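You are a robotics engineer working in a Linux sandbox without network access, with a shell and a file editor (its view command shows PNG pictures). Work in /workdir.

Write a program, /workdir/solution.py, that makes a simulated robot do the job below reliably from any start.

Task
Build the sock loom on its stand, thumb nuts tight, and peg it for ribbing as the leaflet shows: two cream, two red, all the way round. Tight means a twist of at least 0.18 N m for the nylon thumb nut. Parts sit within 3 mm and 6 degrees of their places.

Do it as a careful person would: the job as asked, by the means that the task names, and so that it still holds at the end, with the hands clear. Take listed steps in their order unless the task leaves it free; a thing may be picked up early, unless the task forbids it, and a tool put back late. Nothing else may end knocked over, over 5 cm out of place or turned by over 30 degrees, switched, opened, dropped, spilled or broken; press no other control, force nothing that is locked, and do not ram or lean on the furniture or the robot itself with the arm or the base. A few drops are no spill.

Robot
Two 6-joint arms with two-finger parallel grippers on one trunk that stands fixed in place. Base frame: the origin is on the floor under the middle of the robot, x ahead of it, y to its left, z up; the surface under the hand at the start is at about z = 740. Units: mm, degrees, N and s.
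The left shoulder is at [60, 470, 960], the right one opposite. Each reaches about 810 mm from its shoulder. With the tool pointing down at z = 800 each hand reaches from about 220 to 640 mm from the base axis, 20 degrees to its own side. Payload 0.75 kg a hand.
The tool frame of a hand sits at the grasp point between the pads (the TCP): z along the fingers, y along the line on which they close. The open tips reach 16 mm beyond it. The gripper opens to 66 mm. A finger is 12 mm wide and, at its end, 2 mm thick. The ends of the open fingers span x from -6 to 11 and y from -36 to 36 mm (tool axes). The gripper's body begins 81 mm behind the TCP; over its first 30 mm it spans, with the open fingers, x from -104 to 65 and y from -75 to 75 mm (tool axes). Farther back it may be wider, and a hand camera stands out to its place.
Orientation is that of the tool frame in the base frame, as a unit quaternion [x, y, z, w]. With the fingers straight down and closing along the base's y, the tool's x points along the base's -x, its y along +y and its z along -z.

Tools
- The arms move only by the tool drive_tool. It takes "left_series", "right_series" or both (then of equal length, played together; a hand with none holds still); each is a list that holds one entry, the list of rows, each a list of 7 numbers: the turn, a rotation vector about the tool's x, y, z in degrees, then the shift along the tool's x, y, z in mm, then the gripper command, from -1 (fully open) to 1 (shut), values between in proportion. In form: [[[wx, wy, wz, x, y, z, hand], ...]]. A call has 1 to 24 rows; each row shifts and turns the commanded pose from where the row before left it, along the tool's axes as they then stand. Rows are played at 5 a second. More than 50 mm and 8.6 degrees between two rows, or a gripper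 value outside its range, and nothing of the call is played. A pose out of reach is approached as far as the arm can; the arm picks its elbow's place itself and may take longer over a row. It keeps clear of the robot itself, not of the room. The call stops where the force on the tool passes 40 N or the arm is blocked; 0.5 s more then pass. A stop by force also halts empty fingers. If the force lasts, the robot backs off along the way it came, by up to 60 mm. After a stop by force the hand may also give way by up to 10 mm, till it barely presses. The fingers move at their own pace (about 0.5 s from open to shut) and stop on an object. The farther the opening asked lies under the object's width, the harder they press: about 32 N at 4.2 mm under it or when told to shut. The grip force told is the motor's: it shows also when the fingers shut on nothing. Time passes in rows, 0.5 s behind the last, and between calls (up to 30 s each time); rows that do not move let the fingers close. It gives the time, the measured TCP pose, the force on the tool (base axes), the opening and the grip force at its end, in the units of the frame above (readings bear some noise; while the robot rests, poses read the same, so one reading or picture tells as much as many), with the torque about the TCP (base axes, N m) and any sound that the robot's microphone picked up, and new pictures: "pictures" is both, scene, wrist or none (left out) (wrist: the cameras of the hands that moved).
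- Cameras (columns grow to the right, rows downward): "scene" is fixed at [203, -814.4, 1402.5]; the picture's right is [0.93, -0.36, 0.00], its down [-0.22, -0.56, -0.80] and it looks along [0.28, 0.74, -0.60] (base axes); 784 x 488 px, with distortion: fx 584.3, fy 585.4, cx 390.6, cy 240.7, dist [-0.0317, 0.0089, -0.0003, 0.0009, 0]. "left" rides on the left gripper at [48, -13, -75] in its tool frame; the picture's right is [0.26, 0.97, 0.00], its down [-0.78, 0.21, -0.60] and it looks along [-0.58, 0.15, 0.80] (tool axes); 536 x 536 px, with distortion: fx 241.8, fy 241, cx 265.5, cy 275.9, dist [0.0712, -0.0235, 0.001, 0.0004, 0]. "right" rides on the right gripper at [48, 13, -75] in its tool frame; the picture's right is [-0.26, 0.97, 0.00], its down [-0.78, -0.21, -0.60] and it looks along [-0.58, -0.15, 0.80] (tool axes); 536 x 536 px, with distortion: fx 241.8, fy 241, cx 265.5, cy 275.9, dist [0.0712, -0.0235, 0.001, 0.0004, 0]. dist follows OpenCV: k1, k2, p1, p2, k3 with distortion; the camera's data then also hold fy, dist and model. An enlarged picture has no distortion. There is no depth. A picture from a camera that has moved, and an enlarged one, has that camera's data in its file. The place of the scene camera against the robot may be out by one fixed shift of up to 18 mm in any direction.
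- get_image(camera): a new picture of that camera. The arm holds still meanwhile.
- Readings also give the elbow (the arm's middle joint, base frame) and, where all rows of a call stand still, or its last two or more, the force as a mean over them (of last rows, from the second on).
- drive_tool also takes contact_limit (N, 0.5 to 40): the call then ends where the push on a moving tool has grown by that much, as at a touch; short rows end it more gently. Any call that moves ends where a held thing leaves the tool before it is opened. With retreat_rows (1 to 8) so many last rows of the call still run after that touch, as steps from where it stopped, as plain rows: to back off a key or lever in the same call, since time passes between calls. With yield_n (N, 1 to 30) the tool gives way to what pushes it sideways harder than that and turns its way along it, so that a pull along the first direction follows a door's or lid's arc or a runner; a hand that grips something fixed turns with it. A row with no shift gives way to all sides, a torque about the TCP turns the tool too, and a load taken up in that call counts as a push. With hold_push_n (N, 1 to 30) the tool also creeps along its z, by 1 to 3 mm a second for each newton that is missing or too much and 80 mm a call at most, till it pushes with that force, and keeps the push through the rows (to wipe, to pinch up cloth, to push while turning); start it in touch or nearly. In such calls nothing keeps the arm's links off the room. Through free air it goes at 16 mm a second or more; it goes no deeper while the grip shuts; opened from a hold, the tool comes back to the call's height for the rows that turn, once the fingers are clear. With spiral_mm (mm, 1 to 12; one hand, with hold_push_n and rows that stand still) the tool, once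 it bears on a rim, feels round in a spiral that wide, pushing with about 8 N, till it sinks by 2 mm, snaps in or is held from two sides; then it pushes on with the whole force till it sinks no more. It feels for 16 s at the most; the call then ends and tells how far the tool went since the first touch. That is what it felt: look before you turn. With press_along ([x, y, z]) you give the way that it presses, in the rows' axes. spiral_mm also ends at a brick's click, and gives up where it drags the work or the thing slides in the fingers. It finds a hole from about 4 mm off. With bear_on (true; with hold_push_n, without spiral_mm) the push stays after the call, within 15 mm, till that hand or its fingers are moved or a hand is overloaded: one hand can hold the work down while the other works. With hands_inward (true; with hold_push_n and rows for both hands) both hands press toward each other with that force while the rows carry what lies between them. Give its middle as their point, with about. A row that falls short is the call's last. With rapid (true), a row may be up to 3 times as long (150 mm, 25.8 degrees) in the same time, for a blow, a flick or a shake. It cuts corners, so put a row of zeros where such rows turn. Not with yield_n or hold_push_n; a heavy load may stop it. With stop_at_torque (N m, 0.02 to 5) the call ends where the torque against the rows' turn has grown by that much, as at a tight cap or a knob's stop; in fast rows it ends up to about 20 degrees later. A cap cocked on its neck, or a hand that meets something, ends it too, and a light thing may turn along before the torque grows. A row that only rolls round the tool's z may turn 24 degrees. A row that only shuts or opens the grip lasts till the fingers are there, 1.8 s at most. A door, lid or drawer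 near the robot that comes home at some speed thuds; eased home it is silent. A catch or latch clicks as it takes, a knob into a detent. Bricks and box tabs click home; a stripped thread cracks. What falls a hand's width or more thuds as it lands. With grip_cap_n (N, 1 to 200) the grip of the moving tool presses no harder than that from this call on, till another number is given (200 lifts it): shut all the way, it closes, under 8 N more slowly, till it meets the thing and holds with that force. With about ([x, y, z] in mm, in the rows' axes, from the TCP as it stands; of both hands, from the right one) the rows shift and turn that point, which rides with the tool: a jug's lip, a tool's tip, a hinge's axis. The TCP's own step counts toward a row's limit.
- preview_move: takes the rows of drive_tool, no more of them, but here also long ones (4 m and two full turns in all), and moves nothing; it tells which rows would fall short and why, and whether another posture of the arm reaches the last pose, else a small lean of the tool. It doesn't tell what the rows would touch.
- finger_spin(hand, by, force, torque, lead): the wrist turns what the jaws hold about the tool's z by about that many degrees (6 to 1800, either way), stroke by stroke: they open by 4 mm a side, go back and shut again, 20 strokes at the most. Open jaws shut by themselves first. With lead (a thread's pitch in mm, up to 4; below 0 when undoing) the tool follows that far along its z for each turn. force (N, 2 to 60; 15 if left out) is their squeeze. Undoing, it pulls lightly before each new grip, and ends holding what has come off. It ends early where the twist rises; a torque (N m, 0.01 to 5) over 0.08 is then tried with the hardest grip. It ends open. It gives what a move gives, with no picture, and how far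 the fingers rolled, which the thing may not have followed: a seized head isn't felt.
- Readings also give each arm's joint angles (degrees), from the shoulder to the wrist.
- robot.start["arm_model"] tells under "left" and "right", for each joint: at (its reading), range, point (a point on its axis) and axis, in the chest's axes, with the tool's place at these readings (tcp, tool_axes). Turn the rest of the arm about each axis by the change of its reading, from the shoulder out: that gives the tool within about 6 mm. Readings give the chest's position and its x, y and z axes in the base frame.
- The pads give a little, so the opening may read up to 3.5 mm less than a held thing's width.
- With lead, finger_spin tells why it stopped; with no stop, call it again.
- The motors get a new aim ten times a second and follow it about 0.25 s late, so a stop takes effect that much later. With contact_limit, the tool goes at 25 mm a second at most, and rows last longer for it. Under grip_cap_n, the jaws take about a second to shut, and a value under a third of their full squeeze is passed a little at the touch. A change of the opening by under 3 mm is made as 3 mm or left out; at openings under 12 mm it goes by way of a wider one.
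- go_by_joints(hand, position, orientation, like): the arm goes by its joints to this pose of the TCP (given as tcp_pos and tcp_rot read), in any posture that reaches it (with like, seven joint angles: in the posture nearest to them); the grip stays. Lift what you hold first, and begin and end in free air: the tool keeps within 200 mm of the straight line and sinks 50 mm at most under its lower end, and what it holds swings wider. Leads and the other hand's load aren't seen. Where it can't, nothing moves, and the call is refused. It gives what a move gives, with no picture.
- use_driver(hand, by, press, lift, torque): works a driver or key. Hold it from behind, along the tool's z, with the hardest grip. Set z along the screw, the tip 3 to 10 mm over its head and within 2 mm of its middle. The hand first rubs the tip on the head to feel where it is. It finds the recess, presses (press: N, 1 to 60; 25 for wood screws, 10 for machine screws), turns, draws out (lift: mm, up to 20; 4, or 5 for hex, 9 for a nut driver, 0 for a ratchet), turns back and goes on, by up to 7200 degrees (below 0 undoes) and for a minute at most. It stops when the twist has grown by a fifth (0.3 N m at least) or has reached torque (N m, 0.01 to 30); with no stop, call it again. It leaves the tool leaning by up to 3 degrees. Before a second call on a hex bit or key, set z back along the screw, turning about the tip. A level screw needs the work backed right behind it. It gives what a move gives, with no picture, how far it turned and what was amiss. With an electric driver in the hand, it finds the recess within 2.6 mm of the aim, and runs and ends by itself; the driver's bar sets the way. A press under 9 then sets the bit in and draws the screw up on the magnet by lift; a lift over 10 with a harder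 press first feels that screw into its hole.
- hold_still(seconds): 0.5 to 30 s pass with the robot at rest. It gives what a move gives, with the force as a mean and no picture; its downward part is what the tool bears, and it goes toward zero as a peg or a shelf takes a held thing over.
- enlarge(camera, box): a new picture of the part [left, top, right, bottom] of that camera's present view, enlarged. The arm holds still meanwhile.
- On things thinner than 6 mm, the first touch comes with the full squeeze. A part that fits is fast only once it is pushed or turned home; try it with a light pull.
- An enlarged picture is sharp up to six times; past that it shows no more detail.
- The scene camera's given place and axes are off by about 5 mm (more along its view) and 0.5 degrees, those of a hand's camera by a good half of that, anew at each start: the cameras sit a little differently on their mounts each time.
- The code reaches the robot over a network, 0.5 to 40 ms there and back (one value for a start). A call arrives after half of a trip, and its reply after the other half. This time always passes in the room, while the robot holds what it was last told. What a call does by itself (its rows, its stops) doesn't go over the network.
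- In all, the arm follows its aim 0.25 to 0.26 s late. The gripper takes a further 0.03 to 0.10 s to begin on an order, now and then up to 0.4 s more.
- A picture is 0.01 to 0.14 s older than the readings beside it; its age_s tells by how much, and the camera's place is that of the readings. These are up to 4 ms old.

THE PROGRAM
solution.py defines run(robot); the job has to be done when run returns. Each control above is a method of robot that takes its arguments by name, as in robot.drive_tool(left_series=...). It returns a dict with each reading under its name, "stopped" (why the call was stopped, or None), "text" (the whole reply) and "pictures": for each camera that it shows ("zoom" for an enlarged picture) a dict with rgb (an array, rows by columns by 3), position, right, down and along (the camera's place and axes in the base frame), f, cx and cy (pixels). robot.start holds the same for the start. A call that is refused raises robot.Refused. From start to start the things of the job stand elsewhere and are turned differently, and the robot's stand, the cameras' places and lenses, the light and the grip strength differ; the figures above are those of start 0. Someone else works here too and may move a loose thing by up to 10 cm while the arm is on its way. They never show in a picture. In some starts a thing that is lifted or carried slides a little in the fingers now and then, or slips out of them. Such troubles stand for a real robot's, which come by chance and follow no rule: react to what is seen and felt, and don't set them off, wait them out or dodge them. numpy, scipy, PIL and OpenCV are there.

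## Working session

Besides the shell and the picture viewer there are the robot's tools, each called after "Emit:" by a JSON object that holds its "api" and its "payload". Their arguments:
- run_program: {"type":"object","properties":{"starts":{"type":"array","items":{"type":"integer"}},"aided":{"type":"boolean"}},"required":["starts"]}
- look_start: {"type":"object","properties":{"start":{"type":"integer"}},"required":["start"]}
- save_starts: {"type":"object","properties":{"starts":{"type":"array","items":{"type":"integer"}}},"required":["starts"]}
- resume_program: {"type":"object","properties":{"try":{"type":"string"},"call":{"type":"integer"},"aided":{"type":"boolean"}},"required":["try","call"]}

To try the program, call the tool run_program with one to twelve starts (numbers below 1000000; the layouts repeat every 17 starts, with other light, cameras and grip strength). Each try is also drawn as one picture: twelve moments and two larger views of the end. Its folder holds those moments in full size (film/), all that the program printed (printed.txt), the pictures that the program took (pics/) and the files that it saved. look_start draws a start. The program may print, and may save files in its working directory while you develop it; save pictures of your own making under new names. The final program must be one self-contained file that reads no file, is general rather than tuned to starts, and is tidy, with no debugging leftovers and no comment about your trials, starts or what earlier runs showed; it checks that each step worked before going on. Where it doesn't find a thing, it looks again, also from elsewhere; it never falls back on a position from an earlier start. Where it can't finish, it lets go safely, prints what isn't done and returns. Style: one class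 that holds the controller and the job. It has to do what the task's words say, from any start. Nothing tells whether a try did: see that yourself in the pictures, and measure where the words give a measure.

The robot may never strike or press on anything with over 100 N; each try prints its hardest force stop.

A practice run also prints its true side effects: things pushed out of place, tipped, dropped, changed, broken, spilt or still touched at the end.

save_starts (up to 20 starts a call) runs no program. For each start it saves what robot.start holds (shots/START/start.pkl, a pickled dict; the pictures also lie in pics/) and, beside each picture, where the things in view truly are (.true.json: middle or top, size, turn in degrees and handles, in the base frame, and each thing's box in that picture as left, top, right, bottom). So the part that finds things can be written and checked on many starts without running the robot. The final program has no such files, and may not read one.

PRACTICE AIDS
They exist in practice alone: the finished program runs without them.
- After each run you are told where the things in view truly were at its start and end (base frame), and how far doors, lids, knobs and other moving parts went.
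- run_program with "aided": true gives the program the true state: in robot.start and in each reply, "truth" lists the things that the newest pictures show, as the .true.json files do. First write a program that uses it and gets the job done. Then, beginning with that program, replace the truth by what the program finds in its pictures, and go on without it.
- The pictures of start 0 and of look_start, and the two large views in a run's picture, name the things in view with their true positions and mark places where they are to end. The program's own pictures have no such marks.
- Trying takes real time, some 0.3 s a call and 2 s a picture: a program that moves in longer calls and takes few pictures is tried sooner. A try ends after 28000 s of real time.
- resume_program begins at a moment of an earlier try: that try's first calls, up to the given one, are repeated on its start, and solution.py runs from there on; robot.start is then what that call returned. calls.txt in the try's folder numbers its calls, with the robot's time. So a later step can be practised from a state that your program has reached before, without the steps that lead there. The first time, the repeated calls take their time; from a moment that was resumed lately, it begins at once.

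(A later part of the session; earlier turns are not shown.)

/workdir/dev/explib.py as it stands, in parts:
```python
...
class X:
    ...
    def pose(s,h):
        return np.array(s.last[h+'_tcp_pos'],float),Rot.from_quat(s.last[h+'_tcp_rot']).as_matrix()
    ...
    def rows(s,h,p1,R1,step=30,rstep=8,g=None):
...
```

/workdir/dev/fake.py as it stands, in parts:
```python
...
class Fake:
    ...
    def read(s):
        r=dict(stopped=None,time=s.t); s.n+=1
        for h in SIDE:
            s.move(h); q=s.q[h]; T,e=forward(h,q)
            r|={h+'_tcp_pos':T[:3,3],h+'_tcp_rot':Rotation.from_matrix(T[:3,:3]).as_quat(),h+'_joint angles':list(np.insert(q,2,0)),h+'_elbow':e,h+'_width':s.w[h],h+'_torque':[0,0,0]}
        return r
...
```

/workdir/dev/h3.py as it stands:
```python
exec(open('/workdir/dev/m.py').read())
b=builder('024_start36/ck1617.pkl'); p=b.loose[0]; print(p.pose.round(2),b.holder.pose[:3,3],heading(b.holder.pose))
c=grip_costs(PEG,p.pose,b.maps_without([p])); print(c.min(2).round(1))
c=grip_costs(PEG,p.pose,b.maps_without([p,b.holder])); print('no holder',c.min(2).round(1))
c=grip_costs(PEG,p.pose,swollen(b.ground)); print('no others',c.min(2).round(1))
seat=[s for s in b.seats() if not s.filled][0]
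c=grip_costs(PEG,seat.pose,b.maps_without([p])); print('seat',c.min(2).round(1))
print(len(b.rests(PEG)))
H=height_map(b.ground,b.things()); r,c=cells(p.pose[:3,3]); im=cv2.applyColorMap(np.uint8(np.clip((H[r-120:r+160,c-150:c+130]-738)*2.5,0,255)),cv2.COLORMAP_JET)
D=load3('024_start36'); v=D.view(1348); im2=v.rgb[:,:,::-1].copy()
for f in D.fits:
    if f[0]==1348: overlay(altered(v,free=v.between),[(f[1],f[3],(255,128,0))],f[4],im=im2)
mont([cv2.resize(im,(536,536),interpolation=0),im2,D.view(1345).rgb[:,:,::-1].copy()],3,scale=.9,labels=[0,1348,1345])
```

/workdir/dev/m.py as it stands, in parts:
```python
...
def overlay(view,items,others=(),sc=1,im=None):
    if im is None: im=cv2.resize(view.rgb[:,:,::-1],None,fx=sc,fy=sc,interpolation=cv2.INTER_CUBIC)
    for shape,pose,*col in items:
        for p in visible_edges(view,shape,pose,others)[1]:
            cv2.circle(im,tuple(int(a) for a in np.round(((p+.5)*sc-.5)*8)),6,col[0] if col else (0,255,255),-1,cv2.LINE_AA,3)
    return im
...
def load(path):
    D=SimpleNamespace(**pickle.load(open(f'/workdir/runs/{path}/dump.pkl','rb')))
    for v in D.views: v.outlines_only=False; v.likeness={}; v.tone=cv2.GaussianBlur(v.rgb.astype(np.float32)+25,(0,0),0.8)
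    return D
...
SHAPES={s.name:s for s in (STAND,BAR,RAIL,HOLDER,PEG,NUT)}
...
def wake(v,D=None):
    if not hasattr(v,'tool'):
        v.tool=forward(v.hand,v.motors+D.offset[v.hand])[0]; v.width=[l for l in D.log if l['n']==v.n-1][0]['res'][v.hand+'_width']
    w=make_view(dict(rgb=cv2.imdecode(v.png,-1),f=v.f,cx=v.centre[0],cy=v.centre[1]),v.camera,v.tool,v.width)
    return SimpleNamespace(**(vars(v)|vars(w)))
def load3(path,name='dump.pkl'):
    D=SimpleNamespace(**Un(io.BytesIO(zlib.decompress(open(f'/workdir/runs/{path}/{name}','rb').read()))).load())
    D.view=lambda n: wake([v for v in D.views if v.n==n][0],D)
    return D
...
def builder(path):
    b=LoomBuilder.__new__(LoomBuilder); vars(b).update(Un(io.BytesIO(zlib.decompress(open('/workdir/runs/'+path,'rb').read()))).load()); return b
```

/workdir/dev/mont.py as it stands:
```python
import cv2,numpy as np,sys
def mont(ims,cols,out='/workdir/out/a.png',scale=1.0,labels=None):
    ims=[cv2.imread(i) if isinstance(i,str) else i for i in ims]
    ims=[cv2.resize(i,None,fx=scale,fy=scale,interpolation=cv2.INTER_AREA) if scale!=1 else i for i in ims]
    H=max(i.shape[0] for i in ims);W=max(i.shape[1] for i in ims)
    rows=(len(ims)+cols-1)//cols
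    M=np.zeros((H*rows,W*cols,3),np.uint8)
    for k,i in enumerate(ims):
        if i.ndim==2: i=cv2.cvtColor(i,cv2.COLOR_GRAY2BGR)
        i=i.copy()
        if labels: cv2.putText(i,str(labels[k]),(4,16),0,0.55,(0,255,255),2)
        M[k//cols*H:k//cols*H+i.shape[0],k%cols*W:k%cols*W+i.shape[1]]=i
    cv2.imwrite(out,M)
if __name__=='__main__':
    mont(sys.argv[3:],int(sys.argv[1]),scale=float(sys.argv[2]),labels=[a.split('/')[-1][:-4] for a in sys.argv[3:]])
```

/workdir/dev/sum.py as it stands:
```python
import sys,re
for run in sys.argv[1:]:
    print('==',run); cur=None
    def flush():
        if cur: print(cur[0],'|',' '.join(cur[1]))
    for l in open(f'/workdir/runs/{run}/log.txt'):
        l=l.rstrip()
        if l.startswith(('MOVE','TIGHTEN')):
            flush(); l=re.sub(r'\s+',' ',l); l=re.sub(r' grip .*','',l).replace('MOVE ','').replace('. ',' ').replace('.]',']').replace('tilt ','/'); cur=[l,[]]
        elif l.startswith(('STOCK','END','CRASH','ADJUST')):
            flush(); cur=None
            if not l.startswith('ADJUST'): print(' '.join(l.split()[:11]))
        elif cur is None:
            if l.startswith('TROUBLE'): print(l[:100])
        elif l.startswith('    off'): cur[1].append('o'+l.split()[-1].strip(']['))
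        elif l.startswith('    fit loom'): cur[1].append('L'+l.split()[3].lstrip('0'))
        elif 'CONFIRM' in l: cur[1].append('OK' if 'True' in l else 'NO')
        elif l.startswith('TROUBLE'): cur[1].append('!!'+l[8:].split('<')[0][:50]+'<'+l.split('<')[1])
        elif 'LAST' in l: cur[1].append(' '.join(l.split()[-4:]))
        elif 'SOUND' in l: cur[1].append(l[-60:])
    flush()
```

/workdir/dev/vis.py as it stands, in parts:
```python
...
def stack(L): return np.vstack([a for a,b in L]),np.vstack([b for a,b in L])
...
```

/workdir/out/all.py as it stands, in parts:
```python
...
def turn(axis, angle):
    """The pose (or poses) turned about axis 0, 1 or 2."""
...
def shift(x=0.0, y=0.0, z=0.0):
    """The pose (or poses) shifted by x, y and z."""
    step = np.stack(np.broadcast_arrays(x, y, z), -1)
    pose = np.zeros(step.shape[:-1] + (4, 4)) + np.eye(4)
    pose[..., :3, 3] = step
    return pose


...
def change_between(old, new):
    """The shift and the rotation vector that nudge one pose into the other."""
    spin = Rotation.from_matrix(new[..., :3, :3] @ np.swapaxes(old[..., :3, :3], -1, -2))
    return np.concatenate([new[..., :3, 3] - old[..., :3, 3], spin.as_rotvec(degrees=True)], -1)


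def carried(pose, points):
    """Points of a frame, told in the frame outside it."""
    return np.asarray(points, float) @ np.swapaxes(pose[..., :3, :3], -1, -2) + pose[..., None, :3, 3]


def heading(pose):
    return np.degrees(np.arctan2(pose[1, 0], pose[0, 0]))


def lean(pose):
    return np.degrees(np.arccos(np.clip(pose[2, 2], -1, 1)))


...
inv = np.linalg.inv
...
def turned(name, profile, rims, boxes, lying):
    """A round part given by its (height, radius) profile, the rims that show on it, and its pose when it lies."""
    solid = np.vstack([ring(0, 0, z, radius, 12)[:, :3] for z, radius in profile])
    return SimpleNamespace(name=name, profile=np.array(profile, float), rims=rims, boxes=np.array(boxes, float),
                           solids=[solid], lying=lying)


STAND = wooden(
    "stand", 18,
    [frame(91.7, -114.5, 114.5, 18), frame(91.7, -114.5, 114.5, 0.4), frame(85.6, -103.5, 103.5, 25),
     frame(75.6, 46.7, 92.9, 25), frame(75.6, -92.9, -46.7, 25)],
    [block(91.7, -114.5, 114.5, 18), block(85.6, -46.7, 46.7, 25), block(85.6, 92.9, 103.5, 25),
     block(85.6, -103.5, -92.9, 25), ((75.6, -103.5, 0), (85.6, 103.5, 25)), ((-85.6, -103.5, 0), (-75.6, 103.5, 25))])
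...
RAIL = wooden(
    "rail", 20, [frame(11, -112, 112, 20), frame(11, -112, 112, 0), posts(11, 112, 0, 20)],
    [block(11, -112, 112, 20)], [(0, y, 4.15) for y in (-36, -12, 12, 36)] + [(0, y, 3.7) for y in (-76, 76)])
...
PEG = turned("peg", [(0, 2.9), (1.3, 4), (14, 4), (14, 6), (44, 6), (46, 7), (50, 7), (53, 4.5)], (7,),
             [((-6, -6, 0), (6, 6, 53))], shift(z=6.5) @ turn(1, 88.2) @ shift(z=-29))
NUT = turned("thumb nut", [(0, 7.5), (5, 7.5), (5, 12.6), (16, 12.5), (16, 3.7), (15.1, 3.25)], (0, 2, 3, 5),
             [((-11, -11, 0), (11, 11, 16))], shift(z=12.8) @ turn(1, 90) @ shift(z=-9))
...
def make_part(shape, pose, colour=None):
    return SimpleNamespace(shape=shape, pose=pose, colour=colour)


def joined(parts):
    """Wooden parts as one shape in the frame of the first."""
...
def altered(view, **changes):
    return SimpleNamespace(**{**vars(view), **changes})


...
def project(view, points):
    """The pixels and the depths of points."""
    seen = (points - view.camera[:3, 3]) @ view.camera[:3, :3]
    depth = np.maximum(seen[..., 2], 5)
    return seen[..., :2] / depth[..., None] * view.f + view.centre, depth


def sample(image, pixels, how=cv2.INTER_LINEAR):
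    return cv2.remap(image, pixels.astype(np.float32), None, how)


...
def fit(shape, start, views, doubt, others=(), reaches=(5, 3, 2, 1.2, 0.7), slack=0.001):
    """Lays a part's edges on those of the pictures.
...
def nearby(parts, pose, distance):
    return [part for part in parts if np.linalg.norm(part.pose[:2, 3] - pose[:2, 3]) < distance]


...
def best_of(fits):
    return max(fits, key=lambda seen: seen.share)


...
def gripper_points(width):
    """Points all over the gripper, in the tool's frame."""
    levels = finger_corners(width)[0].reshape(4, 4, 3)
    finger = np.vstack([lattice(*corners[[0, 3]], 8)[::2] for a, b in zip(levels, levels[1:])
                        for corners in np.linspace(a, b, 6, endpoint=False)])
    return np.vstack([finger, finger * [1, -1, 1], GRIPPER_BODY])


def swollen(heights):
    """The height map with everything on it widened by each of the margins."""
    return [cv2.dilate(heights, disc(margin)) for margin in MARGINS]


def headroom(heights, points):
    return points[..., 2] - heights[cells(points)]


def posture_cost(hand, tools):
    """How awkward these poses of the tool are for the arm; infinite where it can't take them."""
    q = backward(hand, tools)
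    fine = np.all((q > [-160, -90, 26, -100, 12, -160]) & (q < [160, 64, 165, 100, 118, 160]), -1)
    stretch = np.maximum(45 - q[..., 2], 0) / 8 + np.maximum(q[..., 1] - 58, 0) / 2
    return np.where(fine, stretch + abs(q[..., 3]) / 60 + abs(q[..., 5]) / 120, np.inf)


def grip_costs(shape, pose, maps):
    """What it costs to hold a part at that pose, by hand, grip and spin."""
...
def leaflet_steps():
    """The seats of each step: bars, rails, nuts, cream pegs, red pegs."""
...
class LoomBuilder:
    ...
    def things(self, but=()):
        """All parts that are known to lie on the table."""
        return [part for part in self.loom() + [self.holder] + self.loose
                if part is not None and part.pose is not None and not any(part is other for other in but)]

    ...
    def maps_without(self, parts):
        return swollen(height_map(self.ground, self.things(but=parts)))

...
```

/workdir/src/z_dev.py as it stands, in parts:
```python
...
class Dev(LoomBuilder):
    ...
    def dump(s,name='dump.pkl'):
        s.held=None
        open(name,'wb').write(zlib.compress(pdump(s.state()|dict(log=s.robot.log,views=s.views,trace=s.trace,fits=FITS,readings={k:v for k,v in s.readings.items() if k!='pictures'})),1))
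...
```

```bash
cd /workdir; cat >> dev/h3.py <<'E'
H=b.maps_without([p])[0]; local=gripper_points(PEG.opening); spare=np.interp(-local[:,2],(-10,80),(0,5))
for g in range(9,15):
  for si,sp in enumerate(PEG.spins):
    T=p.pose@sp@PEG.grips[g]; tilt=180-lean(T)
    if tilt<52 and abs(T[2,1])<.2:
        P=carried(T,local); h=headroom(H,P)-spare; i=h.argmin()
        print(g,si,round(tilt),posture_cost('right',T).round(1),posture_cost('right',shift(z=60)@T).round(1),h[i].round(1),local[i].round(),P[i].round(),(h<0).sum())
E
python3 dev/h3.py
```

```text
[[  -0.02   -0.79   -0.62  529.98]
 [   0.02   -0.62    0.79 -145.4 ]
 [  -1.      0.      0.03  753.71]
 [   0.      0.      0.      1.  ]] [ 477.9  -253.13  749.99] 0.3289120379355395
[[inf inf inf inf inf inf inf inf inf inf inf inf inf inf inf]
 [inf inf inf inf inf inf inf inf inf inf inf inf inf inf inf]]
no holder [[inf inf inf inf inf inf inf inf inf inf inf inf inf inf inf]
 [inf inf inf inf inf inf inf inf inf inf inf inf inf inf inf]]
no others [[inf inf inf inf inf inf inf inf inf inf inf inf inf inf inf]
 [inf inf inf inf inf inf inf inf inf 1.6 1.6 inf inf inf inf]]
seat [[inf inf 3.5 3.3 5.6 2.8 7.7 8.4 8.4 inf inf inf inf inf inf]
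 [inf inf 2.5 2.2 4.7 3.1 7.6 6.  8.3 inf inf inf inf inf inf]]
63
9 17 10 0.8 0.8 -9.1 [ -7. -20.  -0.] [ 500. -142.  762.] 7
9 18 2 1.1 0.8 -3.9 [ 20.  29. -29.] [523. -90. 795.] 2
9 19 10 inf inf -21.3 [ 16.  26. -16.] [527. -92. 777.] 12
10 0 2 1.1 0.8 -16.2 [-12. -26. -16.] [522. -92. 782.] 6
10 1 10 inf inf -25.7 [-11. -24. -11.] [524. -92. 772.] 21
10 35 10 0.8 0.8 -4.6 [13. 22. -6.] [ 497. -144.  767.] 4
11 17 33 1.1 1.1 -15.0 [ -7. -20.  -0.] [ 505. -146.  756.] 27
11 18 32 inf 2.5 -11.5 [ -7. -15.  -0.] [ 509. -143.  760.] 15
11 19 33 inf inf -8.9 [ -7. -15.  -0.] [ 510. -143.  762.] 10
12 0 32 inf 2.3 -10.7 [12. 15. -0.] [ 508. -142.  760.] 11
12 1 33 inf inf -8.1 [12. 15. -0.] [ 509. -142.  763.] 7
12 35 33 1.6 1.6 -14.2 [12. 20. -0.] [ 504. -145.  757.] 24
13 17 48 inf 1.8 -18.7 [ -7. -20.  -0.] [ 506. -147.  752.] 43
13 18 47 inf inf -17.2 [ -5. -18.   5.] [ 505. -142.  754.] 25
13 19 48 inf inf -14.1 [ -5. -18.   5.] [ 505. -142.  757.] 17
14 0 47 inf inf -14.2 [12. 15. -0.] [ 509. -143.  757.] 21
14 1 48 inf inf -11.5 [12. 15. -0.] [ 509. -143.  760.] 16
14 35 48 inf 1.8 -17.7 [12. 20. -0.] [ 505. -146.  753.] 34
```

View /workdir/out/a.png

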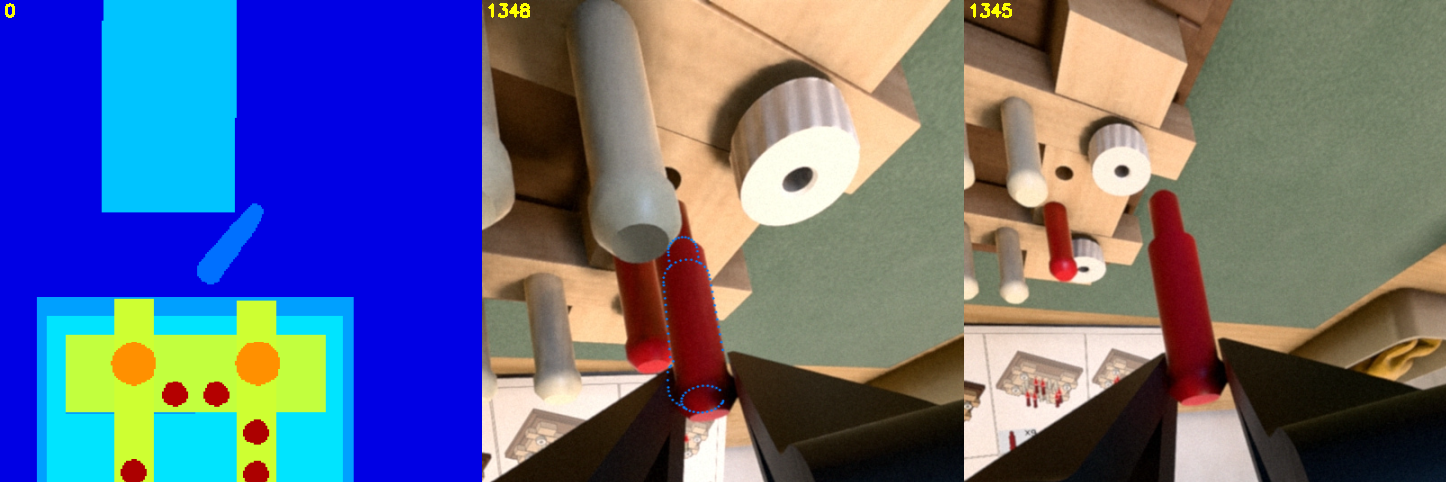

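```bash
cd /workdir; for r in 41 48 49; do echo == $r; grep -v "+ " runs/024_start$r/log.txt | grep -B9 "TROUBLE the fingers missed" | cut -c1-130; done; echo == 44;  grep -v "+ " runs/024_start44/log.txt | grep -B7 -A8 "TROUBLE the thumb" | cut -c1-150; echo == 46; python3 dev/sum.py 024_start46 | cut -c1-160 | grep -v "OK" | head -20
```

```text
== 41
  CONFIRM True
  LAST left 8 15 13 12 16 18 25 39 42 50
MOVE n=378 t=535 thum(417,464,747) -> seat [466.  -4. 797.] left 10.1 tilt 15 15 grip [ 1.  0. 21.]
  anchor 379 left [-0.   1.3  0.4 -0.1  0.2  0. ] None
    fit thumb nut v381 0.99/76 [-0.7 -0.   3.4 -0.1 -0.1  0. ]
    fit thumb nut v381 0.52/43 [-0.5  0.1  7.8 -0.2  0.6 -0. ]
  382 slide z=810.6 F [ 1. -1.  4.] w 35.0 [-0.5  0.2 -0.9  0.3 -0.  -0.2]
  383 slide z=793.2 F [ 1. -2.  4.] w 35.0 [ 0.   0.6 -0.3 -0.  -0.1  0.3]
  384 slide z=771.1 F [ 1. -1.  4.] w 35.0 [-0.5 -0.1 -0.4 -0.2  0.2  0.2]
TROUBLE the fingers missed the thumb nut < take < work < work < build < run < <module> < _run_code
== 48
  CONFIRM True
  LAST left 10 10 12 11 16 11 26 47 46
MOVE n=824 t=1116 thum(295,453,748) -> seat [400.  -1. 796.] left 9.9 tilt 0 0 grip [ 3.  0. 20.]
  anchor 825 left [ 0.   1.1  0.7 -0.   0.   0. ] None
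    fit thumb nut v827 0.95/72 [-0.1  0.3  3.6 -0.  -0.3 -0. ]
    fit thumb nut v827 0.59/47 [ 0.1  0.4  7.9 -0.1  0.4  0. ]
  828 slide z=812.2 F [ 1. -0.  4.] w 34.6 [-1.1  0.3  0.1  0.2  0.3  0.2]
  829 slide z=793.3 F [ 2. -2.  4.] w 34.6 [-0.1 -0.7 -0.9 -0.1  0.   0.3]
  830 slide z=771.0 F [0. 0. 3.] w 34.6 [-0.   0.3 -1.1 -0.   0.2  0.2]
TROUBLE the fingers missed the thumb nut < take < work < work < build < run < <module> < _run_code
== 49
MOVE n=481 t=660 thum(374,362,749) -> rest [311.   0. 751.] left 16.3 tilt 0 0 grip [ 3. -1. 20.]
  anchor 482 left [ 0.   1.3  0.7 -0.  -0.4  0.1] None
    fit thumb nut v484 0.92/70 [-0.7 -0.5  1.7  0.1 -0.2 -0. ]
    fit thumb nut v484 0.56/45 [-0.5 -0.5  6.2 -0.   0.5  0. ]
  485 slide z=809.8 F [2. 0. 4.] w 34.9 [-0.7 -0.1 -1.4  0.  -0.  -0. ]
  486 slide z=793.5 F [ 0. -1.  4.] w 34.9 [ 0.7 -1.1  0.3  0.1  0.1 -0.2]
  487 slide z=770.9 F [-0. -0.  2.] w 34.9 [ 1.2  0.9 -0.3  0.1  0.3  0.3]
  488 slide z=773.3 F [ 7. -2. -5.] w 34.9 [ 1.9 -1.2  2.  -0.2 -0.2  0.1]
  489 slide z=769.3 F [ 1. -1.  3.] w 34.9 [-1.  -0.  -1.9 -0.1  0.1 -0.3]
TROUBLE the fingers missed the thumb nut < take < work < work < build < run < <module> < _run_code
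== 44
  anchor 763 left [-0.   1.2  0.4 -0.1  0.1 -0. ] None
    fit thumb nut v766 0.71/75 [ 2.  -5.4 14.  -0.9  0.  -0.8]
MOVE n=766 t=1081 thum(305,-116,776)L89 -> seat [396. -57. 797.] right 19.1 tilt 45 45 grip [-4.  1. 20.]
    fit thumb nut v768 0.65/68 [ 0.4 -0.5  3.3 -0.1  0.   0.3]
  769 slide z=859.5 F [-1. -0. -6.] w 66.0 [-1.3 -0.5  0.7  0.1 -0.2  0.1]
    fit thumb nut v770 0.65/69 [-0.   0.2  4.5 -0.   0.   0.6]
  771 slide z=876.4 F [-0. -1. -6.] w 66.0 [-0.5 -0.  -0.5 -0.2 -0.1 -0.1]
TROUBLE the thumb nut is not where it was < approach < work < work < build < run < <module> < _run_code
  773 slide z=936.1 F [-0. -1. -6.] w 66.0 [ 0.4 -0.7 -0.6 -0.3 -0.2  0.1]
  anchor 774 right [-0.   1.3  0.4  0.  -0.1 -0.3] None
STOCK n=824 t=1126 cpu=35 xx xx TTT. ...... ...... stan(429,19,748) 0.7 peg (412,-257,750) 12 pegR(432,-203,756) pegR(478,-187,748) pegR(559,-151,748)
TROUBLE no thumb nut is to be seen < choose < choose < work < work < build < run < <module>
  826 slide z=1065.9 F [-8. -6. -5.] w 66.0 [ 0.6  1.  -2.2 -0.1  0.3 -0. ]
  anchor 827 right [ 0.   1.3  0.4 -0.   0.2  0. ] None
STOCK n=877 t=1196 cpu=46 xx xx TTT. ...... ...... stan(429,19,749) 0.5 peg (412,-256,750) 13 pegR(404,-388,748) pegR(477,-186,748) pegR(432,-202,756)
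MOVE n=877 t=1196 thum(302,-111,761)L90 -> seat [394. -58. 797.] right 19.2 tilt 46 45 grip [-4.  1. 20.]
== 46
== 024_start46
STOCK n=86 t=111 cpu=66 .. .. .... ...... ...... stan(486,-34,749) -0.4
n=111 t=174 cros(603,247,749) -> rest [357 120 749] left 22.7 /15 15 | 
STOCK n=227 t=308 cpu=19 xx x. .... ...... ...... stan(486,-34,748) -0.5
TROUBLE no rail can be brought to its seat < choose < choose < work < work < build < run < <module>
STOCK n=280 t=368 cpu=30 xx x. .... ...... ...... stan(486,-34,749) -0.5
n=280 t=368 rail(622,-216,748) -> rest [ 358 -120 749] right 26.7 /15 15 | 
n=542 t=742 thum(483,335,749) -> rest [357 40 749] left 17.1 /0 0 | 
n=920 t=1266 thum(413,365,749) -> rest [356 0 749] left 16.3 /0 0 | 
STOCK n=1422 t=1918 cpu=33 xx xx TTTT xxxxxx xxx.xx stan(483,-40,749) -1.9
STOCK n=1497 t=2021 cpu=35 xx xx TTTT xxxxxx xxxxxx stan(483,-40,749) -1.8
END n=1498 t=2054 real=4366 cpu=236 {'go_by_joints': [31.0, 53.0], 'drive_tool': [1161.0, 3578.0],
```

```bash
cd /workdir; cat > dev/h4.py <<'E'
exec(open('/workdir/dev/m.py').read())
ims=[];labs=[]
def shown(run,ns):
    D=load3(run)
    for n in ns:
        v=D.view(n); im=v.rgb[:,:,::-1].copy()
        for f in [f for f in D.fits if f[0]==n][:1]: overlay(v if f[6] is None else altered(v,free=v.between),[(f[1],f[3],(0,255,255) if f[6] is None else (255,128,0))],f[4],im=im)
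        ims.append(im); labs.append(n)
    return D
for run,n,m in (('024_start41',381,385),('024_start48',827,831),('024_start49',484,490)):
    D=shown(run,[n]); print([(l['n'],l['res']['left_width'],l['res']['left_grip_force']) for l in D.log if m-1<=l['n']<=m+2])
shown('024_start44',[766,768])
mont(ims,5,scale=.55,labels=labs)
b=builder('024_start46/ck227.pkl'); p=[p for p in b.loose if p.shape is RAIL][0]
print(p.pose[:3,3],heading(p.pose),[(q.pose[:3,3].round(),q.shape.name) for q in nearby(b.things(),p.pose,170)])
print(grip_costs(RAIL,p.pose,b.maps_without([p])).min(2).min(1), grip_costs(RAIL,p.pose,swollen(b.ground)).min(2).min(1),grip_costs(RAIL,p.pose,swollen(b.ground*0)).min(2).min(1))
E
python3 dev/h4.py; grep -A3 "STOCK n=438" runs/024_start41/log.txt | grep -o "thum([0-9,]*)" | tr '\n' ' '; grep "STOCK" runs/024_start48/log.txt | grep -o "thum([0-9,]*)" | tr '\n' ' ';  grep "STOCK" runs/024_start49/log.txt | grep -o "thum([0-9,]*)" | tr '\n' ' '; grep -v "+ " runs/024_start44/log.txt | awk '/MOVE n=7[0-5]/,/MOVE n=766/' | cut -c1-150 | tail -22
```

```text
[(384, 35.0, 0.0), (385, 0.0, 25.7), (386, 0.0, 25.8), (387, 11.0, 0.1)]
[(830, 34.6, 0.0), (831, 0.0, 25.8), (832, 0.0, 26.2), (833, 11.0, 0.1)]
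[(489, 34.9, 0.1), (490, 0.0, 25.8), (491, 0.0, 25.7), (492, 11.0, 0.3)]
[ 621.46 -215.73  747.99] 5.370329907915676 [(array([ 621., -216.,  748.]), 'rail'), (array([ 534., -203.,  749.]), 'peg'), (array([ 529., -298.,  749.]), 'peg'), (array([ 482., -181.,  749.]), 'peg'), (array([ 519., -241.,  749.]), 'peg'), (array([ 610., -381.,  749.]), 'peg'), (array([ 674., -341.,  749.]), 'peg')]
[inf inf] [inf inf] [inf inf]
thum(360,452,747) thum(413,390,747) thum(604,451,747) thum(604,451,747) thum(295,453,748) thum(430,429,748) thum(488,438,748) thum(614,447,748) thum(318,381,748) thum(294,313,749) thum(374,362,749) thum(616,373,749) thum(622,320,749) thum(374,362,749) thum(295,314,749) thum(616,373,749) thum(623,320,749) thum(352,314,749) thum(294,314,749) thum(622,320,749) MOVE n=745 t=1042 thum(631,383,752)L90 -> rest [ 303. -111.  762.] left 34.7 tilt 30 30 grip [-10.   0.  10.]
  anchor 746 left [ 0.   1.3  0.4  0.  -0.2  0. ] None
    fit thumb nut v748 0.84/65 [-1.1 -0.2  1.5  0.  -0.2 -0.1]
  749 slide z=802.9 F [2. 0. 3.] w 34.7 [ 0.8 -0.3 -0.  -0.   0.1  0.3]
  750 slide z=784.9 F [ 1. -1.  3.] w 34.7 [-0.6 -0.5 -0.1  0.   0.2 -0.1]
  751 slide z=761.3 F [-10.   2.   4.] w 34.7 [-1.7 -0.6 -1.7  0.   0.7 -0.2]
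  752 slide z=762.7 F [11. -2. -5.] w 34.7 [-0.1  0.2 -0.2  0.  -0.1  0.1]
  754 slide z=822.2 F [ 2. -0. -5.] w 23.1 [-0.5  0.3 -0.8 -0.   0.   0.1]
    fit held thumb nut v757 0.73/54 [-0.   0.6  0.5 -0.1  0.5 -0.2]
    held 1 [-0.   0.6  0.5 -0.1  0.5 -0.2]
    aimed 3
  758 slide z=782.3 F [ 2. -1.  3.] w 23.1 [ 1.8  0.8  0.2  0.4 -0.2  0.5]
  759 slide z=771.2 F [ 2. -2.  4.] w 23.1 [-0.4 -0.2  1.1 -0.1 -0.   0.2]
  762 slide z=827.2 F [ 0. -0. -5.] w 34.0 [-0.8  1.8 -4.3  0.3 -0.  -0.2]
MOVE n=762 t=1071 thum(303,-111,762)L90 -> seat [396. -57. 797.] right 19.2 tilt 46 45 grip [-4.  1. 20.]
  anchor 763 left [-0.   1.2  0.4 -0.1  0.1 -0. ] None
    fit thumb nut v766 0.71/75 [ 2.  -5.4 14.  -0.9  0.  -0.8]
MOVE n=766 t=1081 thum(305,-116,776)L89 -> seat [396. -57. 797.] right 19.1 tilt 45 45 grip [-4.  1. 20.]
```

View /workdir/out/a.png

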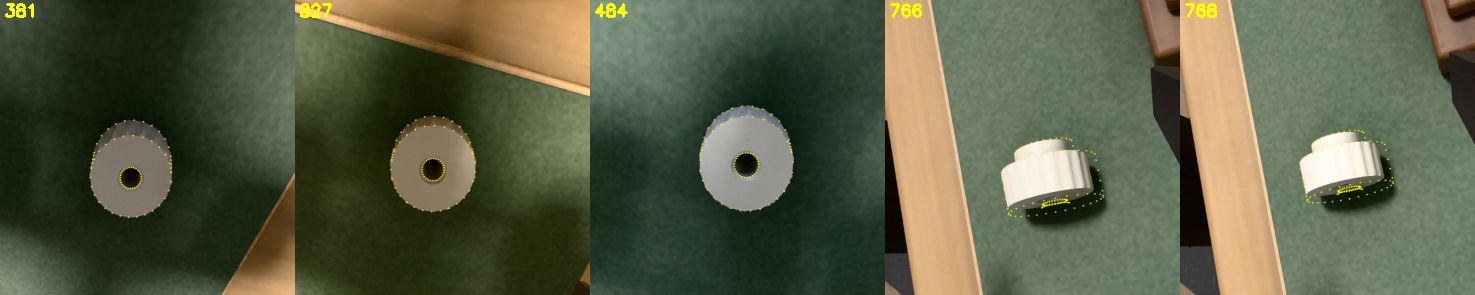

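```bash
cd /workdir; cat > dev/h5.py <<'E'
exec(open('/workdir/dev/m.py').read())
COLLAR=turned('collar',[(0,7.5),(5,7.5)],(1,),[((-7,-7,0),(7,7,5))],None)
for run in sys.argv[1:]:
    D=load3(run); seen=set(); out=[]; jumps=[]
    for n,shape,st,res,others,doubt,held in D.fits:
        if shape is NUT and not held and n not in seen and abs(res[2,2])>.85:
            seen.add(n); v=D.view(n)
            up=res if res[2,2]>0 else res@shift(z=21)@turn(1,180)
            r=fit(NUT,up,[v],(1,1,1,1,1,.01),others,(1,.7))
            if r.share<.5: continue
            c=fit(COLLAR,r.pose@shift(z=16),[v],(.5,.5,1,.5,.5,.01),others,(1.5,1,.5))
            out.append((n,c.share,c.count,r.share))
        if held:
            ch=change_between(st,res)
            if np.linalg.norm(ch[:3])>3 or np.linalg.norm(ch[3:])>5:
                v=D.view(n); T=v.toolpose; w=altered(v,camera=inv(T)@v.camera,free=v.between)
                a=fit(shape,inv(T)@st,[w],doubt,(),(1.5,1,.7)); b=fit(shape,inv(T)@res,[w],doubt,(),(1,.7))
                ch=change_between(inv(T)@st,b.pose)
                jumps.append(f'{n} {shape.name[:4]} stay {a.share:.2f} go {b.share:.2f} d{np.linalg.norm(ch[:3]):.0f} r{np.linalg.norm(ch[3:]):.0f}')
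    s=np.array([o[1] for o in out]); print(run,len(out),'collar pct',np.percentile(s,[50,90,100]).round(2),[(o[0],round(float(o[1]),2)) for o in out if o[1]>.42][:14])
    print('   ',' | '.join(jumps))
E
(python3 dev/h5.py 024_start37 024_start36 024_start40 024_start41 024_start43 023_start35 023_start38 023_start34 > out/g9a.txt 2>&1 & python3 dev/h5.py 024_start44 024_start46 024_start47 024_start48 024_start49 023_start39 023_start42 023_start45 023_start50 > out/g9b.txt 2>&1; wait); cat out/g9a.txt out/g9b.txt | cut -c1-700
```

```text
024_start37 101 collar pct [0.66 0.93 0.98] [(381, 0.89), (409, 0.44), (429, 0.64), (450, 0.66), (470, 0.5), (490, 0.52), (511, 0.68), (549, 0.58), (568, 0.53), (765, 0.84), (767, 0.84), (769, 0.74), (830, 0.82), (833, 0.74)]
    130 cros stay 0.72 go 0.99 d3 r3 | 856 thum stay 0.70 go 0.76 d4 r2
024_start36 46 collar pct [0.21 0.34 0.44] [(221, 0.44)]
    1231 peg stay 0.79 go 0.72 d4 r6 | 1348 peg stay 0.67 go 0.64 d14 r22 | 1501 peg stay 0.79 go 0.84 d10 r0
024_start40 43 collar pct [0.22 0.31 0.33] []
    99 cros stay 0.46 go 0.92 d5 r0 | 125 cros stay 0.50 go 0.97 d3 r2 | 1047 peg stay 0.58 go 0.94 d4 r4 | 1098 peg stay 0.58 go 0.92 d4 r2
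024_start41 46 collar pct [0.2  0.49 0.55] [(912, 0.52), (931, 0.51), (950, 0.55), (970, 0.48), (1011, 0.53), (1030, 0.5)]
    
024_start43 44 collar pct [0.2  0.42 0.48] [(445, 0.45), (808, 0.43), (827, 0.48), (865, 0.43), (884, 0.43)]
    
023_start35 43 collar pct [0.27 0.48 0.6 ] [(292, 0.45), (332, 0.43), (353, 0.43), (392, 0.45), (487, 0.58), (520, 0.6), (584, 0.51), (615, 0.58), (711, 0.48), (730, 0.48), (749, 0.43), (768, 0.42)]
    147 rail stay 0.95 go 0.79 d3 r0
023_start38 45 collar pct [0.22 0.3  0.36] []
    1132 peg stay 0.52 go 0.94 d3 r1
023_start34 45 collar pct [0.24 0.56 0.76] [(251, 0.58), (272, 0.62), (293, 0.62), (315, 0.58), (338, 0.51), (361, 0.53), (384, 0.47), (407, 0.76), (699, 0.43), (794, 0.42)]
    
024_start44 43 collar pct [0.36 0.59 0.68] [(250, 0.5), (269, 0.59), (288, 0.59), (307, 0.68), (326, 0.48), (345, 0.59), (364, 0.52), (454, 0.42), (613, 0.57), (632, 0.5), (651, 0.48), (670, 0.5), (691, 0.59), (710, 0.64)]
    149 rail stay 0.94 go 0.89 d5 r4 | 1068 peg stay 0.58 go 0.88 d5 r5
024_start46 45 collar pct [0.31 0.52 0.57] [(347, 0.43), (376, 0.52), (404, 0.52), (434, 0.48), (463, 0.48), (492, 0.52), (522, 0.52), (605, 0.42), (624, 0.53), (643, 0.47), (662, 0.42), (700, 0.44), (786, 0.45), (805, 0.43)]
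    1244 peg stay 0.49 go 0.89 d4 r2 | 1314 peg stay 0.60 go 0.89 d4 r3
024_start47 40 collar pct [0.29 0.59 0.77] [(329, 0.55), (348, 0.55), (367, 0.5), (386, 0.59), (405, 0.64), (424, 0.55), (443, 0.57), (637, 0.44), (809, 0.45), (828, 0.61), (848, 0.77), (867, 0.59), (886, 0.57), (906, 0.45)]
    
024_start48 43 collar pct [0.23 0.49 0.63] [(476, 0.63), (511, 0.56), (543, 0.52), (575, 0.5), (608, 0.52), (977, 0.42), (1056, 0.47)]
    
024_start49 45 collar pct [0.23 0.27 0.36] []
    233 rail stay 0.40 go 0.82 d7 r4
023_start39 44 collar pct [0.21 0.3  0.36] []
    
023_start42 43 collar pct [0.24 0.45 0.52] [(297, 0.52), (356, 0.45), (640, 0.5), (680, 0.43), (840, 0.47), (859, 0.48)]
    1213 peg stay 0.75 go 0.85 d6 r0
023_start45 45 collar pct [0.22 0.29 0.36] []
    929 thum stay 0.32 go 0.91 d3 r1
023_start50 47 collar pct [0.22 0.31 0.38] []
    
```

```bash
cd /workdir; cat > dev/h6.py <<'E'
exec(open('/workdir/dev/m.py').read())
out=[]
for run in sys.argv[2:]:
    D=load3(run); seen=set()
    for n,shape,st,res,others,doubt,held in D.fits:
        if shape is NUT and not held and n not in seen and abs(res[2,2])>.85:
            seen.add(n); v=[w for w in D.views if w.n==n][0]
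            out.append((run,n,v,res,st,[(o.shape.name,o.pose) for o in others if o.shape.name in SHAPES]))
pickle.dump(out,open(sys.argv[1],'wb'))
E
python3 dev/h6.py out/nutviews.pkl 024_start{37,36,40,41,43,44,46,47,48,49} 023_start{34,35,38,39,42,45,50}; cat > dev/h7.py <<'E'
exec(open('/workdir/dev/m.py').read())
V=pickle.load(open('/workdir/out/nutviews.pkl','rb'))
def collar_contrast(view,up):
    a=np.arange(96)*2*np.pi/96; r=np.arange(5.5,9.6,.25)
    P=carried(up,np.stack(np.broadcast_arrays(r[:,None]*np.cos(a),r[:,None]*np.sin(a),21.0),-1).reshape(-1,3))
    px=project(view,P)[0].reshape(len(r),96,2)
    t=np.log(sample(view.tone,px).mean(2)).reshape(len(r),8,12).mean(2)
    g=t[2:]-t[:-2]; g=abs(g-np.median(g,0)).max(0)
    return g
R=[]
for run,n,v,res,st,oth in V:
    v=wake(v); up=res if res[2,2]>0 else res@shift(z=21)@turn(1,180)
    r=fit(NUT,up,[v],(1,1,1,1,1,.01),(),(1,.7))
    if r.share<.5: continue
    g=np.sort(collar_contrast(v,r.pose)); eye=carried(inv(r.pose),[v.camera[:3,3]])[0]
    R.append((run,n,g[3],g[5],r.share,np.degrees(np.arctan2(np.hypot(*eye[:2]),eye[2])),r.pose[2,3]))
flip=lambda r: r[0]=='024_start37' and (r[1]==381 or r[1]>760)
for name,S in (('flip',[r for r in R if flip(r)]),('up',[r for r in R if not flip(r)])):
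    A=np.array([r[2:] for r in S]); print(name,len(S)); print(np.percentile(A[:,:2],[0,5,25,50,75,95,100],axis=0).T.round(3))
print([(r[1],round(r[2],3),round(r[3],3),round(r[4],2),round(r[5])) for r in R if flip(r)][:14])
print([(r[0][-2:],r[1],round(r[2],3),round(r[3],3),round(r[4],2),round(r[5])) for r in sorted(R,key=lambda r:-r[3]) if not flip(r)][:10])
E
python3 dev/h7.py | sed 's/np.float[0-9]*//g'
```

```text
flip 68
[[0.01 0.04 0.08 0.12 0.2  0.3  0.34]
 [0.01 0.08 0.12 0.19 0.28 0.39 0.5 ]]
up 740
[[0.   0.   0.01 0.03 0.07 0.14 0.3 ]
 [0.   0.01 0.03 0.13 0.24 0.35 0.61]]
[(381, (0.195), (0.269), (0.77), 34), (762, (0.006), (0.015), (0.92), 17), (765, (0.087), (0.119), (0.92), 12), (767, (0.245), (0.267), (0.71), 25), (769, (0.091), (0.121), (0.96), 11), (830, (0.232), (0.261), (0.72), 27), (833, (0.089), (0.125), (0.95), 11), (835, (0.261), (0.286), (0.74), 25), (861, (0.052), (0.13), (0.58), 25), (867, (0.056), (0.073), (0.71), 22), (886, (0.125), (0.176), (0.75), 26), (905, (0.103), (0.121), (0.73), 25), (925, (0.097), (0.128), (0.66), 26), (944, (0.093), (0.134), (0.72), 24)]
[('46', 743, (0.026), (0.611), (0.98), 27), ('36', 277, (0.01), (0.599), (0.96), 26), ('49', 279, (0.013), (0.515), (0.9), 27), ('34', 206, (0.01), (0.515), (0.88), 27), ('47', 462, (0.274), (0.506), (0.94), 33), ('49', 609, (0.102), (0.493), (0.99), 27), ('40', 752, (0.278), (0.478), (0.96), 34), ('44', 454, (0.078), (0.477), (0.96), 27), ('46', 662, (0.021), (0.471), (0.97), 25), ('38', 459, (0.126), (0.456), (0.92), 34)]
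```

```bash
cd /workdir; cat > dev/h7.py <<'E'
exec(open('/workdir/dev/m.py').read())
V=pickle.load(open('/workdir/out/nutviews.pkl','rb'))
def relief(view,up):
    x,y=np.meshgrid(*[np.arange(-11,11.1,.25)]*2); px=project(view,carried(up,np.stack([x,y,16+0*x],-1)))[0]
    t=cv2.GaussianBlur(np.log(sample(view.tone,px).mean(2)),(0,0),1.2)
    g=np.hypot(*np.gradient(t))*4; r=np.hypot(x,y); m=(r>5.3)&(r<10.5)&(sample(view.free,px,0)>0)
    l=abs(cv2.Laplacian(t,-1,ksize=3))
    return np.percentile(g[m],[50,93]) if m.sum()>100 else np.zeros(2)
R=[]
flip=lambda r: r[0]=='024_start37' and (r[1]==381 or r[1]>763)
for k,(run,n,v,res,st,oth) in enumerate(V):
    if k%2!=int(sys.argv[1]): continue
    v=wake(v); up=res if res[2,2]>0 else res@shift(z=21)@turn(1,180)
    U=fit(NUT,up,[v],(2,2,2,.7,.7,.01),(),(2,1,.7))
    if U.share<.5: continue
    F=best_of([fit(NUT,U.pose@shift(z=z)@turn(1,180),[v],(3,3,3,.7,.7,.01),(),(2.5,1.5,1,.7)) for z in (16,21)])
    eye=carried(inv(U.pose),[v.camera[:3,3]])[0]
    R.append((run,n,U.share,F.share,*relief(v,U.pose),np.degrees(np.arctan2(np.hypot(*eye[:2]),eye[2])),np.linalg.norm(eye),flip((run,n))))
pickle.dump(R,open(f'/workdir/out/R{sys.argv[1]}.pkl','wb'))
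E
(python3 dev/h7.py 0 & python3 dev/h7.py 1; wait); cat > dev/h8.py <<'E'
import pickle,numpy as np
np.set_printoptions(precision=3,suppress=True,linewidth=170)
R=sum((pickle.load(open(f'/workdir/out/R{k}.pkl','rb')) for k in (0,1)),[])
for fl in (True,False):
  for far in (True,False):
    S=[r for r in R if r[-1]==fl and (r[7]>115)==far]; A=np.array([r[2:8] for r in S]); print('flip' if fl else 'up','far' if far else 'near',len(S))
    print(np.percentile(np.c_[A[:,:2],A[:,1]-A[:,0],A[:,3],A[:,3]/(A[:,2]+.004)],[0,2,10,50,90,98,100],axis=0).T)
for r in sorted([r for r in R if r[-1] and r[7]>115],key=lambda r:r[1])[:9]: print(r[1],np.array(r[2:8]))
E
python3 dev/h8.py
```

```text
flip far 17
[[ 0.539  0.556  0.6    0.684  0.923  0.947  0.947]
 [ 0.65   0.672  0.766  0.88   0.914  0.93   0.938]
 [-0.107 -0.1   -0.083  0.168  0.277  0.334  0.346]
 [ 0.107  0.107  0.108  0.365  0.487  0.524  0.534]
 [ 3.934  4.106  4.725  5.72   6.548  6.978  7.052]]
flip near 50
[[ 0.583  0.597  0.654  0.724  0.862  0.893  0.909]
 [ 0.575  0.643  0.713  0.878  0.949  0.963  0.963]
 [-0.141 -0.14  -0.03   0.086  0.251  0.302  0.306]
 [ 0.379  0.393  0.457  0.535  0.618  0.692  0.717]
 [ 3.602  3.83   4.185  4.724  5.723  7.252  8.041]]
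up far 284
[[ 0.518  0.647  0.881  0.934  0.975  0.988  1.   ]
 [ 0.427  0.47   0.5    0.549  0.608  0.652  0.695]
 [-0.481 -0.456 -0.43  -0.39  -0.312 -0.147  0.019]
 [ 0.002  0.004  0.011  0.034  0.075  0.173  0.292]
 [ 0.417  0.74   1.192  1.724  3.37   8.438 18.113]]
up near 457
[[ 0.794  0.851  0.908  0.959  0.987  1.     1.   ]
 [ 0.479  0.519  0.544  0.62   0.727  0.787  0.84 ]
 [-0.469 -0.435 -0.409 -0.332 -0.231 -0.163 -0.078]
 [ 0.004  0.008  0.041  0.066  0.114  0.151  0.162]
 [ 0.726  1.006  1.685  2.119  3.631  4.066  9.337]]
381 [  0.762   0.88    0.057   0.315  34.05  149.185]
765 [  0.907   0.825   0.015   0.107  11.813 166.066]
767 [  0.692   0.892   0.055   0.309  25.222 158.071]
769 [  0.947   0.863   0.015   0.108  10.904 165.714]
830 [  0.725   0.88    0.052   0.31   26.748 152.067]
833 [  0.947   0.84    0.015   0.108  11.513 162.64 ]
835 [  0.731   0.902   0.054   0.315  25.385 157.266]
861 [  0.539   0.72    0.046   0.196  24.727 158.751]
867 [  0.684   0.852   0.078   0.365  21.399 122.18 ]
```

```bash
cd /workdir; cat > dev/h9.py <<'E'
exec(open('/workdir/dev/m.py').read())
for run in sys.argv[1:]:
    D=load3(run); seats=sum(leaflet_steps()[:2],[]); last=None; rows=[]; offs=[]
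    play=np.zeros((5,2)); places=[np.eye(4)]+[s.place for s in seats]; shapes=[STAND]+[s.shape for s in seats]
    model=lambda pl,T=np.eye(4): [make_part(sh,T@shift(*p)@P) for sh,P,p in zip(shapes,places,pl)]
    zero=joined(model(play))
    for n,shape,st,res,others,doubt,held in D.fits:
        if shape.name!='loom' or len(shape.boxes)!=20: continue
        v=D.view(n); others=nearby(others,st,250)
        a=fit(shape,res,[v],doubt,others,(1,.7))
        b=fit(zero,st,[v],doubt,others,(4,2.5,1.5,1,.7)); b=best_of([b,fit(zero,res,[v],doubt,others,(2.5,1.5,1,.7))])
        J=joined(model(play)); c=best_of([fit(J,s,[v],doubt,others,(4,2.5,1.5,1,.7)) for s in (st,res)])
        parts=model(play,c.pose); own=[fit(p.shape,p.pose,[v],(.5,.5,.1,.1,.1,.3),others+[q for q in parts if q is not p],(1.5,1,.7)) for p in parts]
        d=np.array([(inv(c.pose)@o.pose-P)[:2,3] for o,P in zip(own,places)]); ok=np.array([o.share>.6 and o.count>25 for o in own])
        tot=sum(o.count for o in own)/max(1,sum(o.count/max(o.share,.01) for o in own))
        if ok[0]:
            new=d-d[0]; play[ok]+=.4*(new[ok]-play[ok]); play=np.clip(play,-1.5,1.5)
        rows.append((a.share,b.share,c.share,tot)); offs.append(play[1:].ravel().copy())
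    R=np.array(rows); print(run,len(R),'mean',R.mean(0),'p10',np.percentile(R,10,axis=0),'min',R.min(0)); print('    ',np.array(offs)[[len(R)//4,len(R)//2,-1]].round(1).tolist(),flush=True)
E
(python3 dev/h9.py 024_start41 024_start36 024_start43 023_start34 > out/g9a.txt 2>&1 & python3 dev/h9.py 024_start47 024_start48 024_start44 023_start39 > out/g9b.txt 2>&1; wait); cat out/g9a.txt out/g9b.txt | cut -c1-300
```

```text
024_start41 31 mean [0.69 0.75 0.8  0.91] p10 [0.6  0.67 0.67 0.86] min [0.59 0.61 0.59 0.81]
     [[0.1, 0.1, 0.2, 0.2, 0.1, 1.0, 0.0, 0.0], [0.2, 0.0, 0.3, 0.2, -0.1, 1.0, 0.5, 0.7], [0.5, -0.3, 0.6, 0.3, 0.1, 1.0, 0.7, 0.7]]
024_start36 55 mean [0.74 0.75 0.79 0.87] p10 [0.66 0.69 0.72 0.81] min [0.57 0.58 0.54 0.74]
     [[0.0, -0.1, 0.0, 0.1, -0.4, 0.3, -0.0, -0.8], [0.3, -0.1, 0.5, 0.2, 0.1, 0.4, 0.2, -0.5], [0.9, 0.5, 0.6, 0.3, 0.4, 0.4, 0.7, -0.5]]
024_start43 57 mean [0.72 0.74 0.78 0.88] p10 [0.64 0.68 0.71 0.8 ] min [0.6  0.58 0.62 0.73]
     [[-0.1, 0.0, 0.1, -0.0, 0.0, 0.1, -0.2, -0.7], [0.2, -0.3, 0.2, -0.1, 0.2, 0.3, 0.0, -1.0], [0.3, -0.7, 0.2, -0.7, 0.6, -0.9, -0.1, -1.4]]
023_start34 56 mean [0.69 0.75 0.81 0.88] p10 [0.59 0.69 0.75 0.82] min [0.56 0.56 0.69 0.78]
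     [[0.2, -0.4, 0.1, 0.2, -0.2, -0.4, 0.5, -0.5], [0.3, -0.4, 0.3, 0.1, 0.1, -0.6, 0.8, -0.5], [0.6, -0.0, 0.3, 0.2, 0.5, -0.5, 1.1, -0.4]]
024_start47 15 mean [0.72 0.74 0.79 0.88] p10 [0.61 0.66 0.69 0.81] min [0.34 0.56 0.65 0.77]
     [[0.2, -0.1, 0.0, 0.0, -0.1, 0.4, 0.1, -0.0], [0.2, -0.1, 0.4, -0.1, 0.5, 0.5, 0.5, -0.0], [0.2, -0.5, 0.4, -0.1, 0.3, 0.3, 0.4, 0.5]]
024_start48 61 mean [0.8  0.76 0.81 0.89] p10 [0.7  0.7  0.71 0.83] min [0.58 0.6  0.6  0.69]
     [[0.1, -0.4, -0.0, -0.1, 0.3, -0.4, 0.2, -0.3], [0.5, 0.3, 0.2, 0.9, 0.8, 0.3, 0.2, 0.7], [0.7, 0.4, 0.3, 1.0, 1.1, -0.1, 0.7, 0.5]]
024_start44 55 mean [0.75 0.79 0.82 0.88] p10 [0.68 0.73 0.73 0.81] min [0.62 0.62 0.63 0.73]
     [[0.2, 0.1, 0.1, -0.2, 0.1, 0.0, 0.5, 0.0], [0.4, -0.1, -0.1, 0.3, 0.1, -0.0, 0.4, -0.2], [0.9, -0.1, 0.4, -0.0, 0.8, -0.1, 0.9, -0.3]]
023_start39 54 mean [0.75 0.78 0.8  0.89] p10 [0.67 0.7  0.72 0.83] min [0.62 0.59 0.61 0.79]
     [[0.1, -0.0, 0.5, -0.1, 0.7, 0.0, 0.4, -0.6], [0.7, 0.3, 0.7, -0.1, 1.1, 0.5, 0.6, -0.1], [0.7, 0.7, 0.8, -0.1, 1.1, 0.4, 0.3, 0.1]]
```

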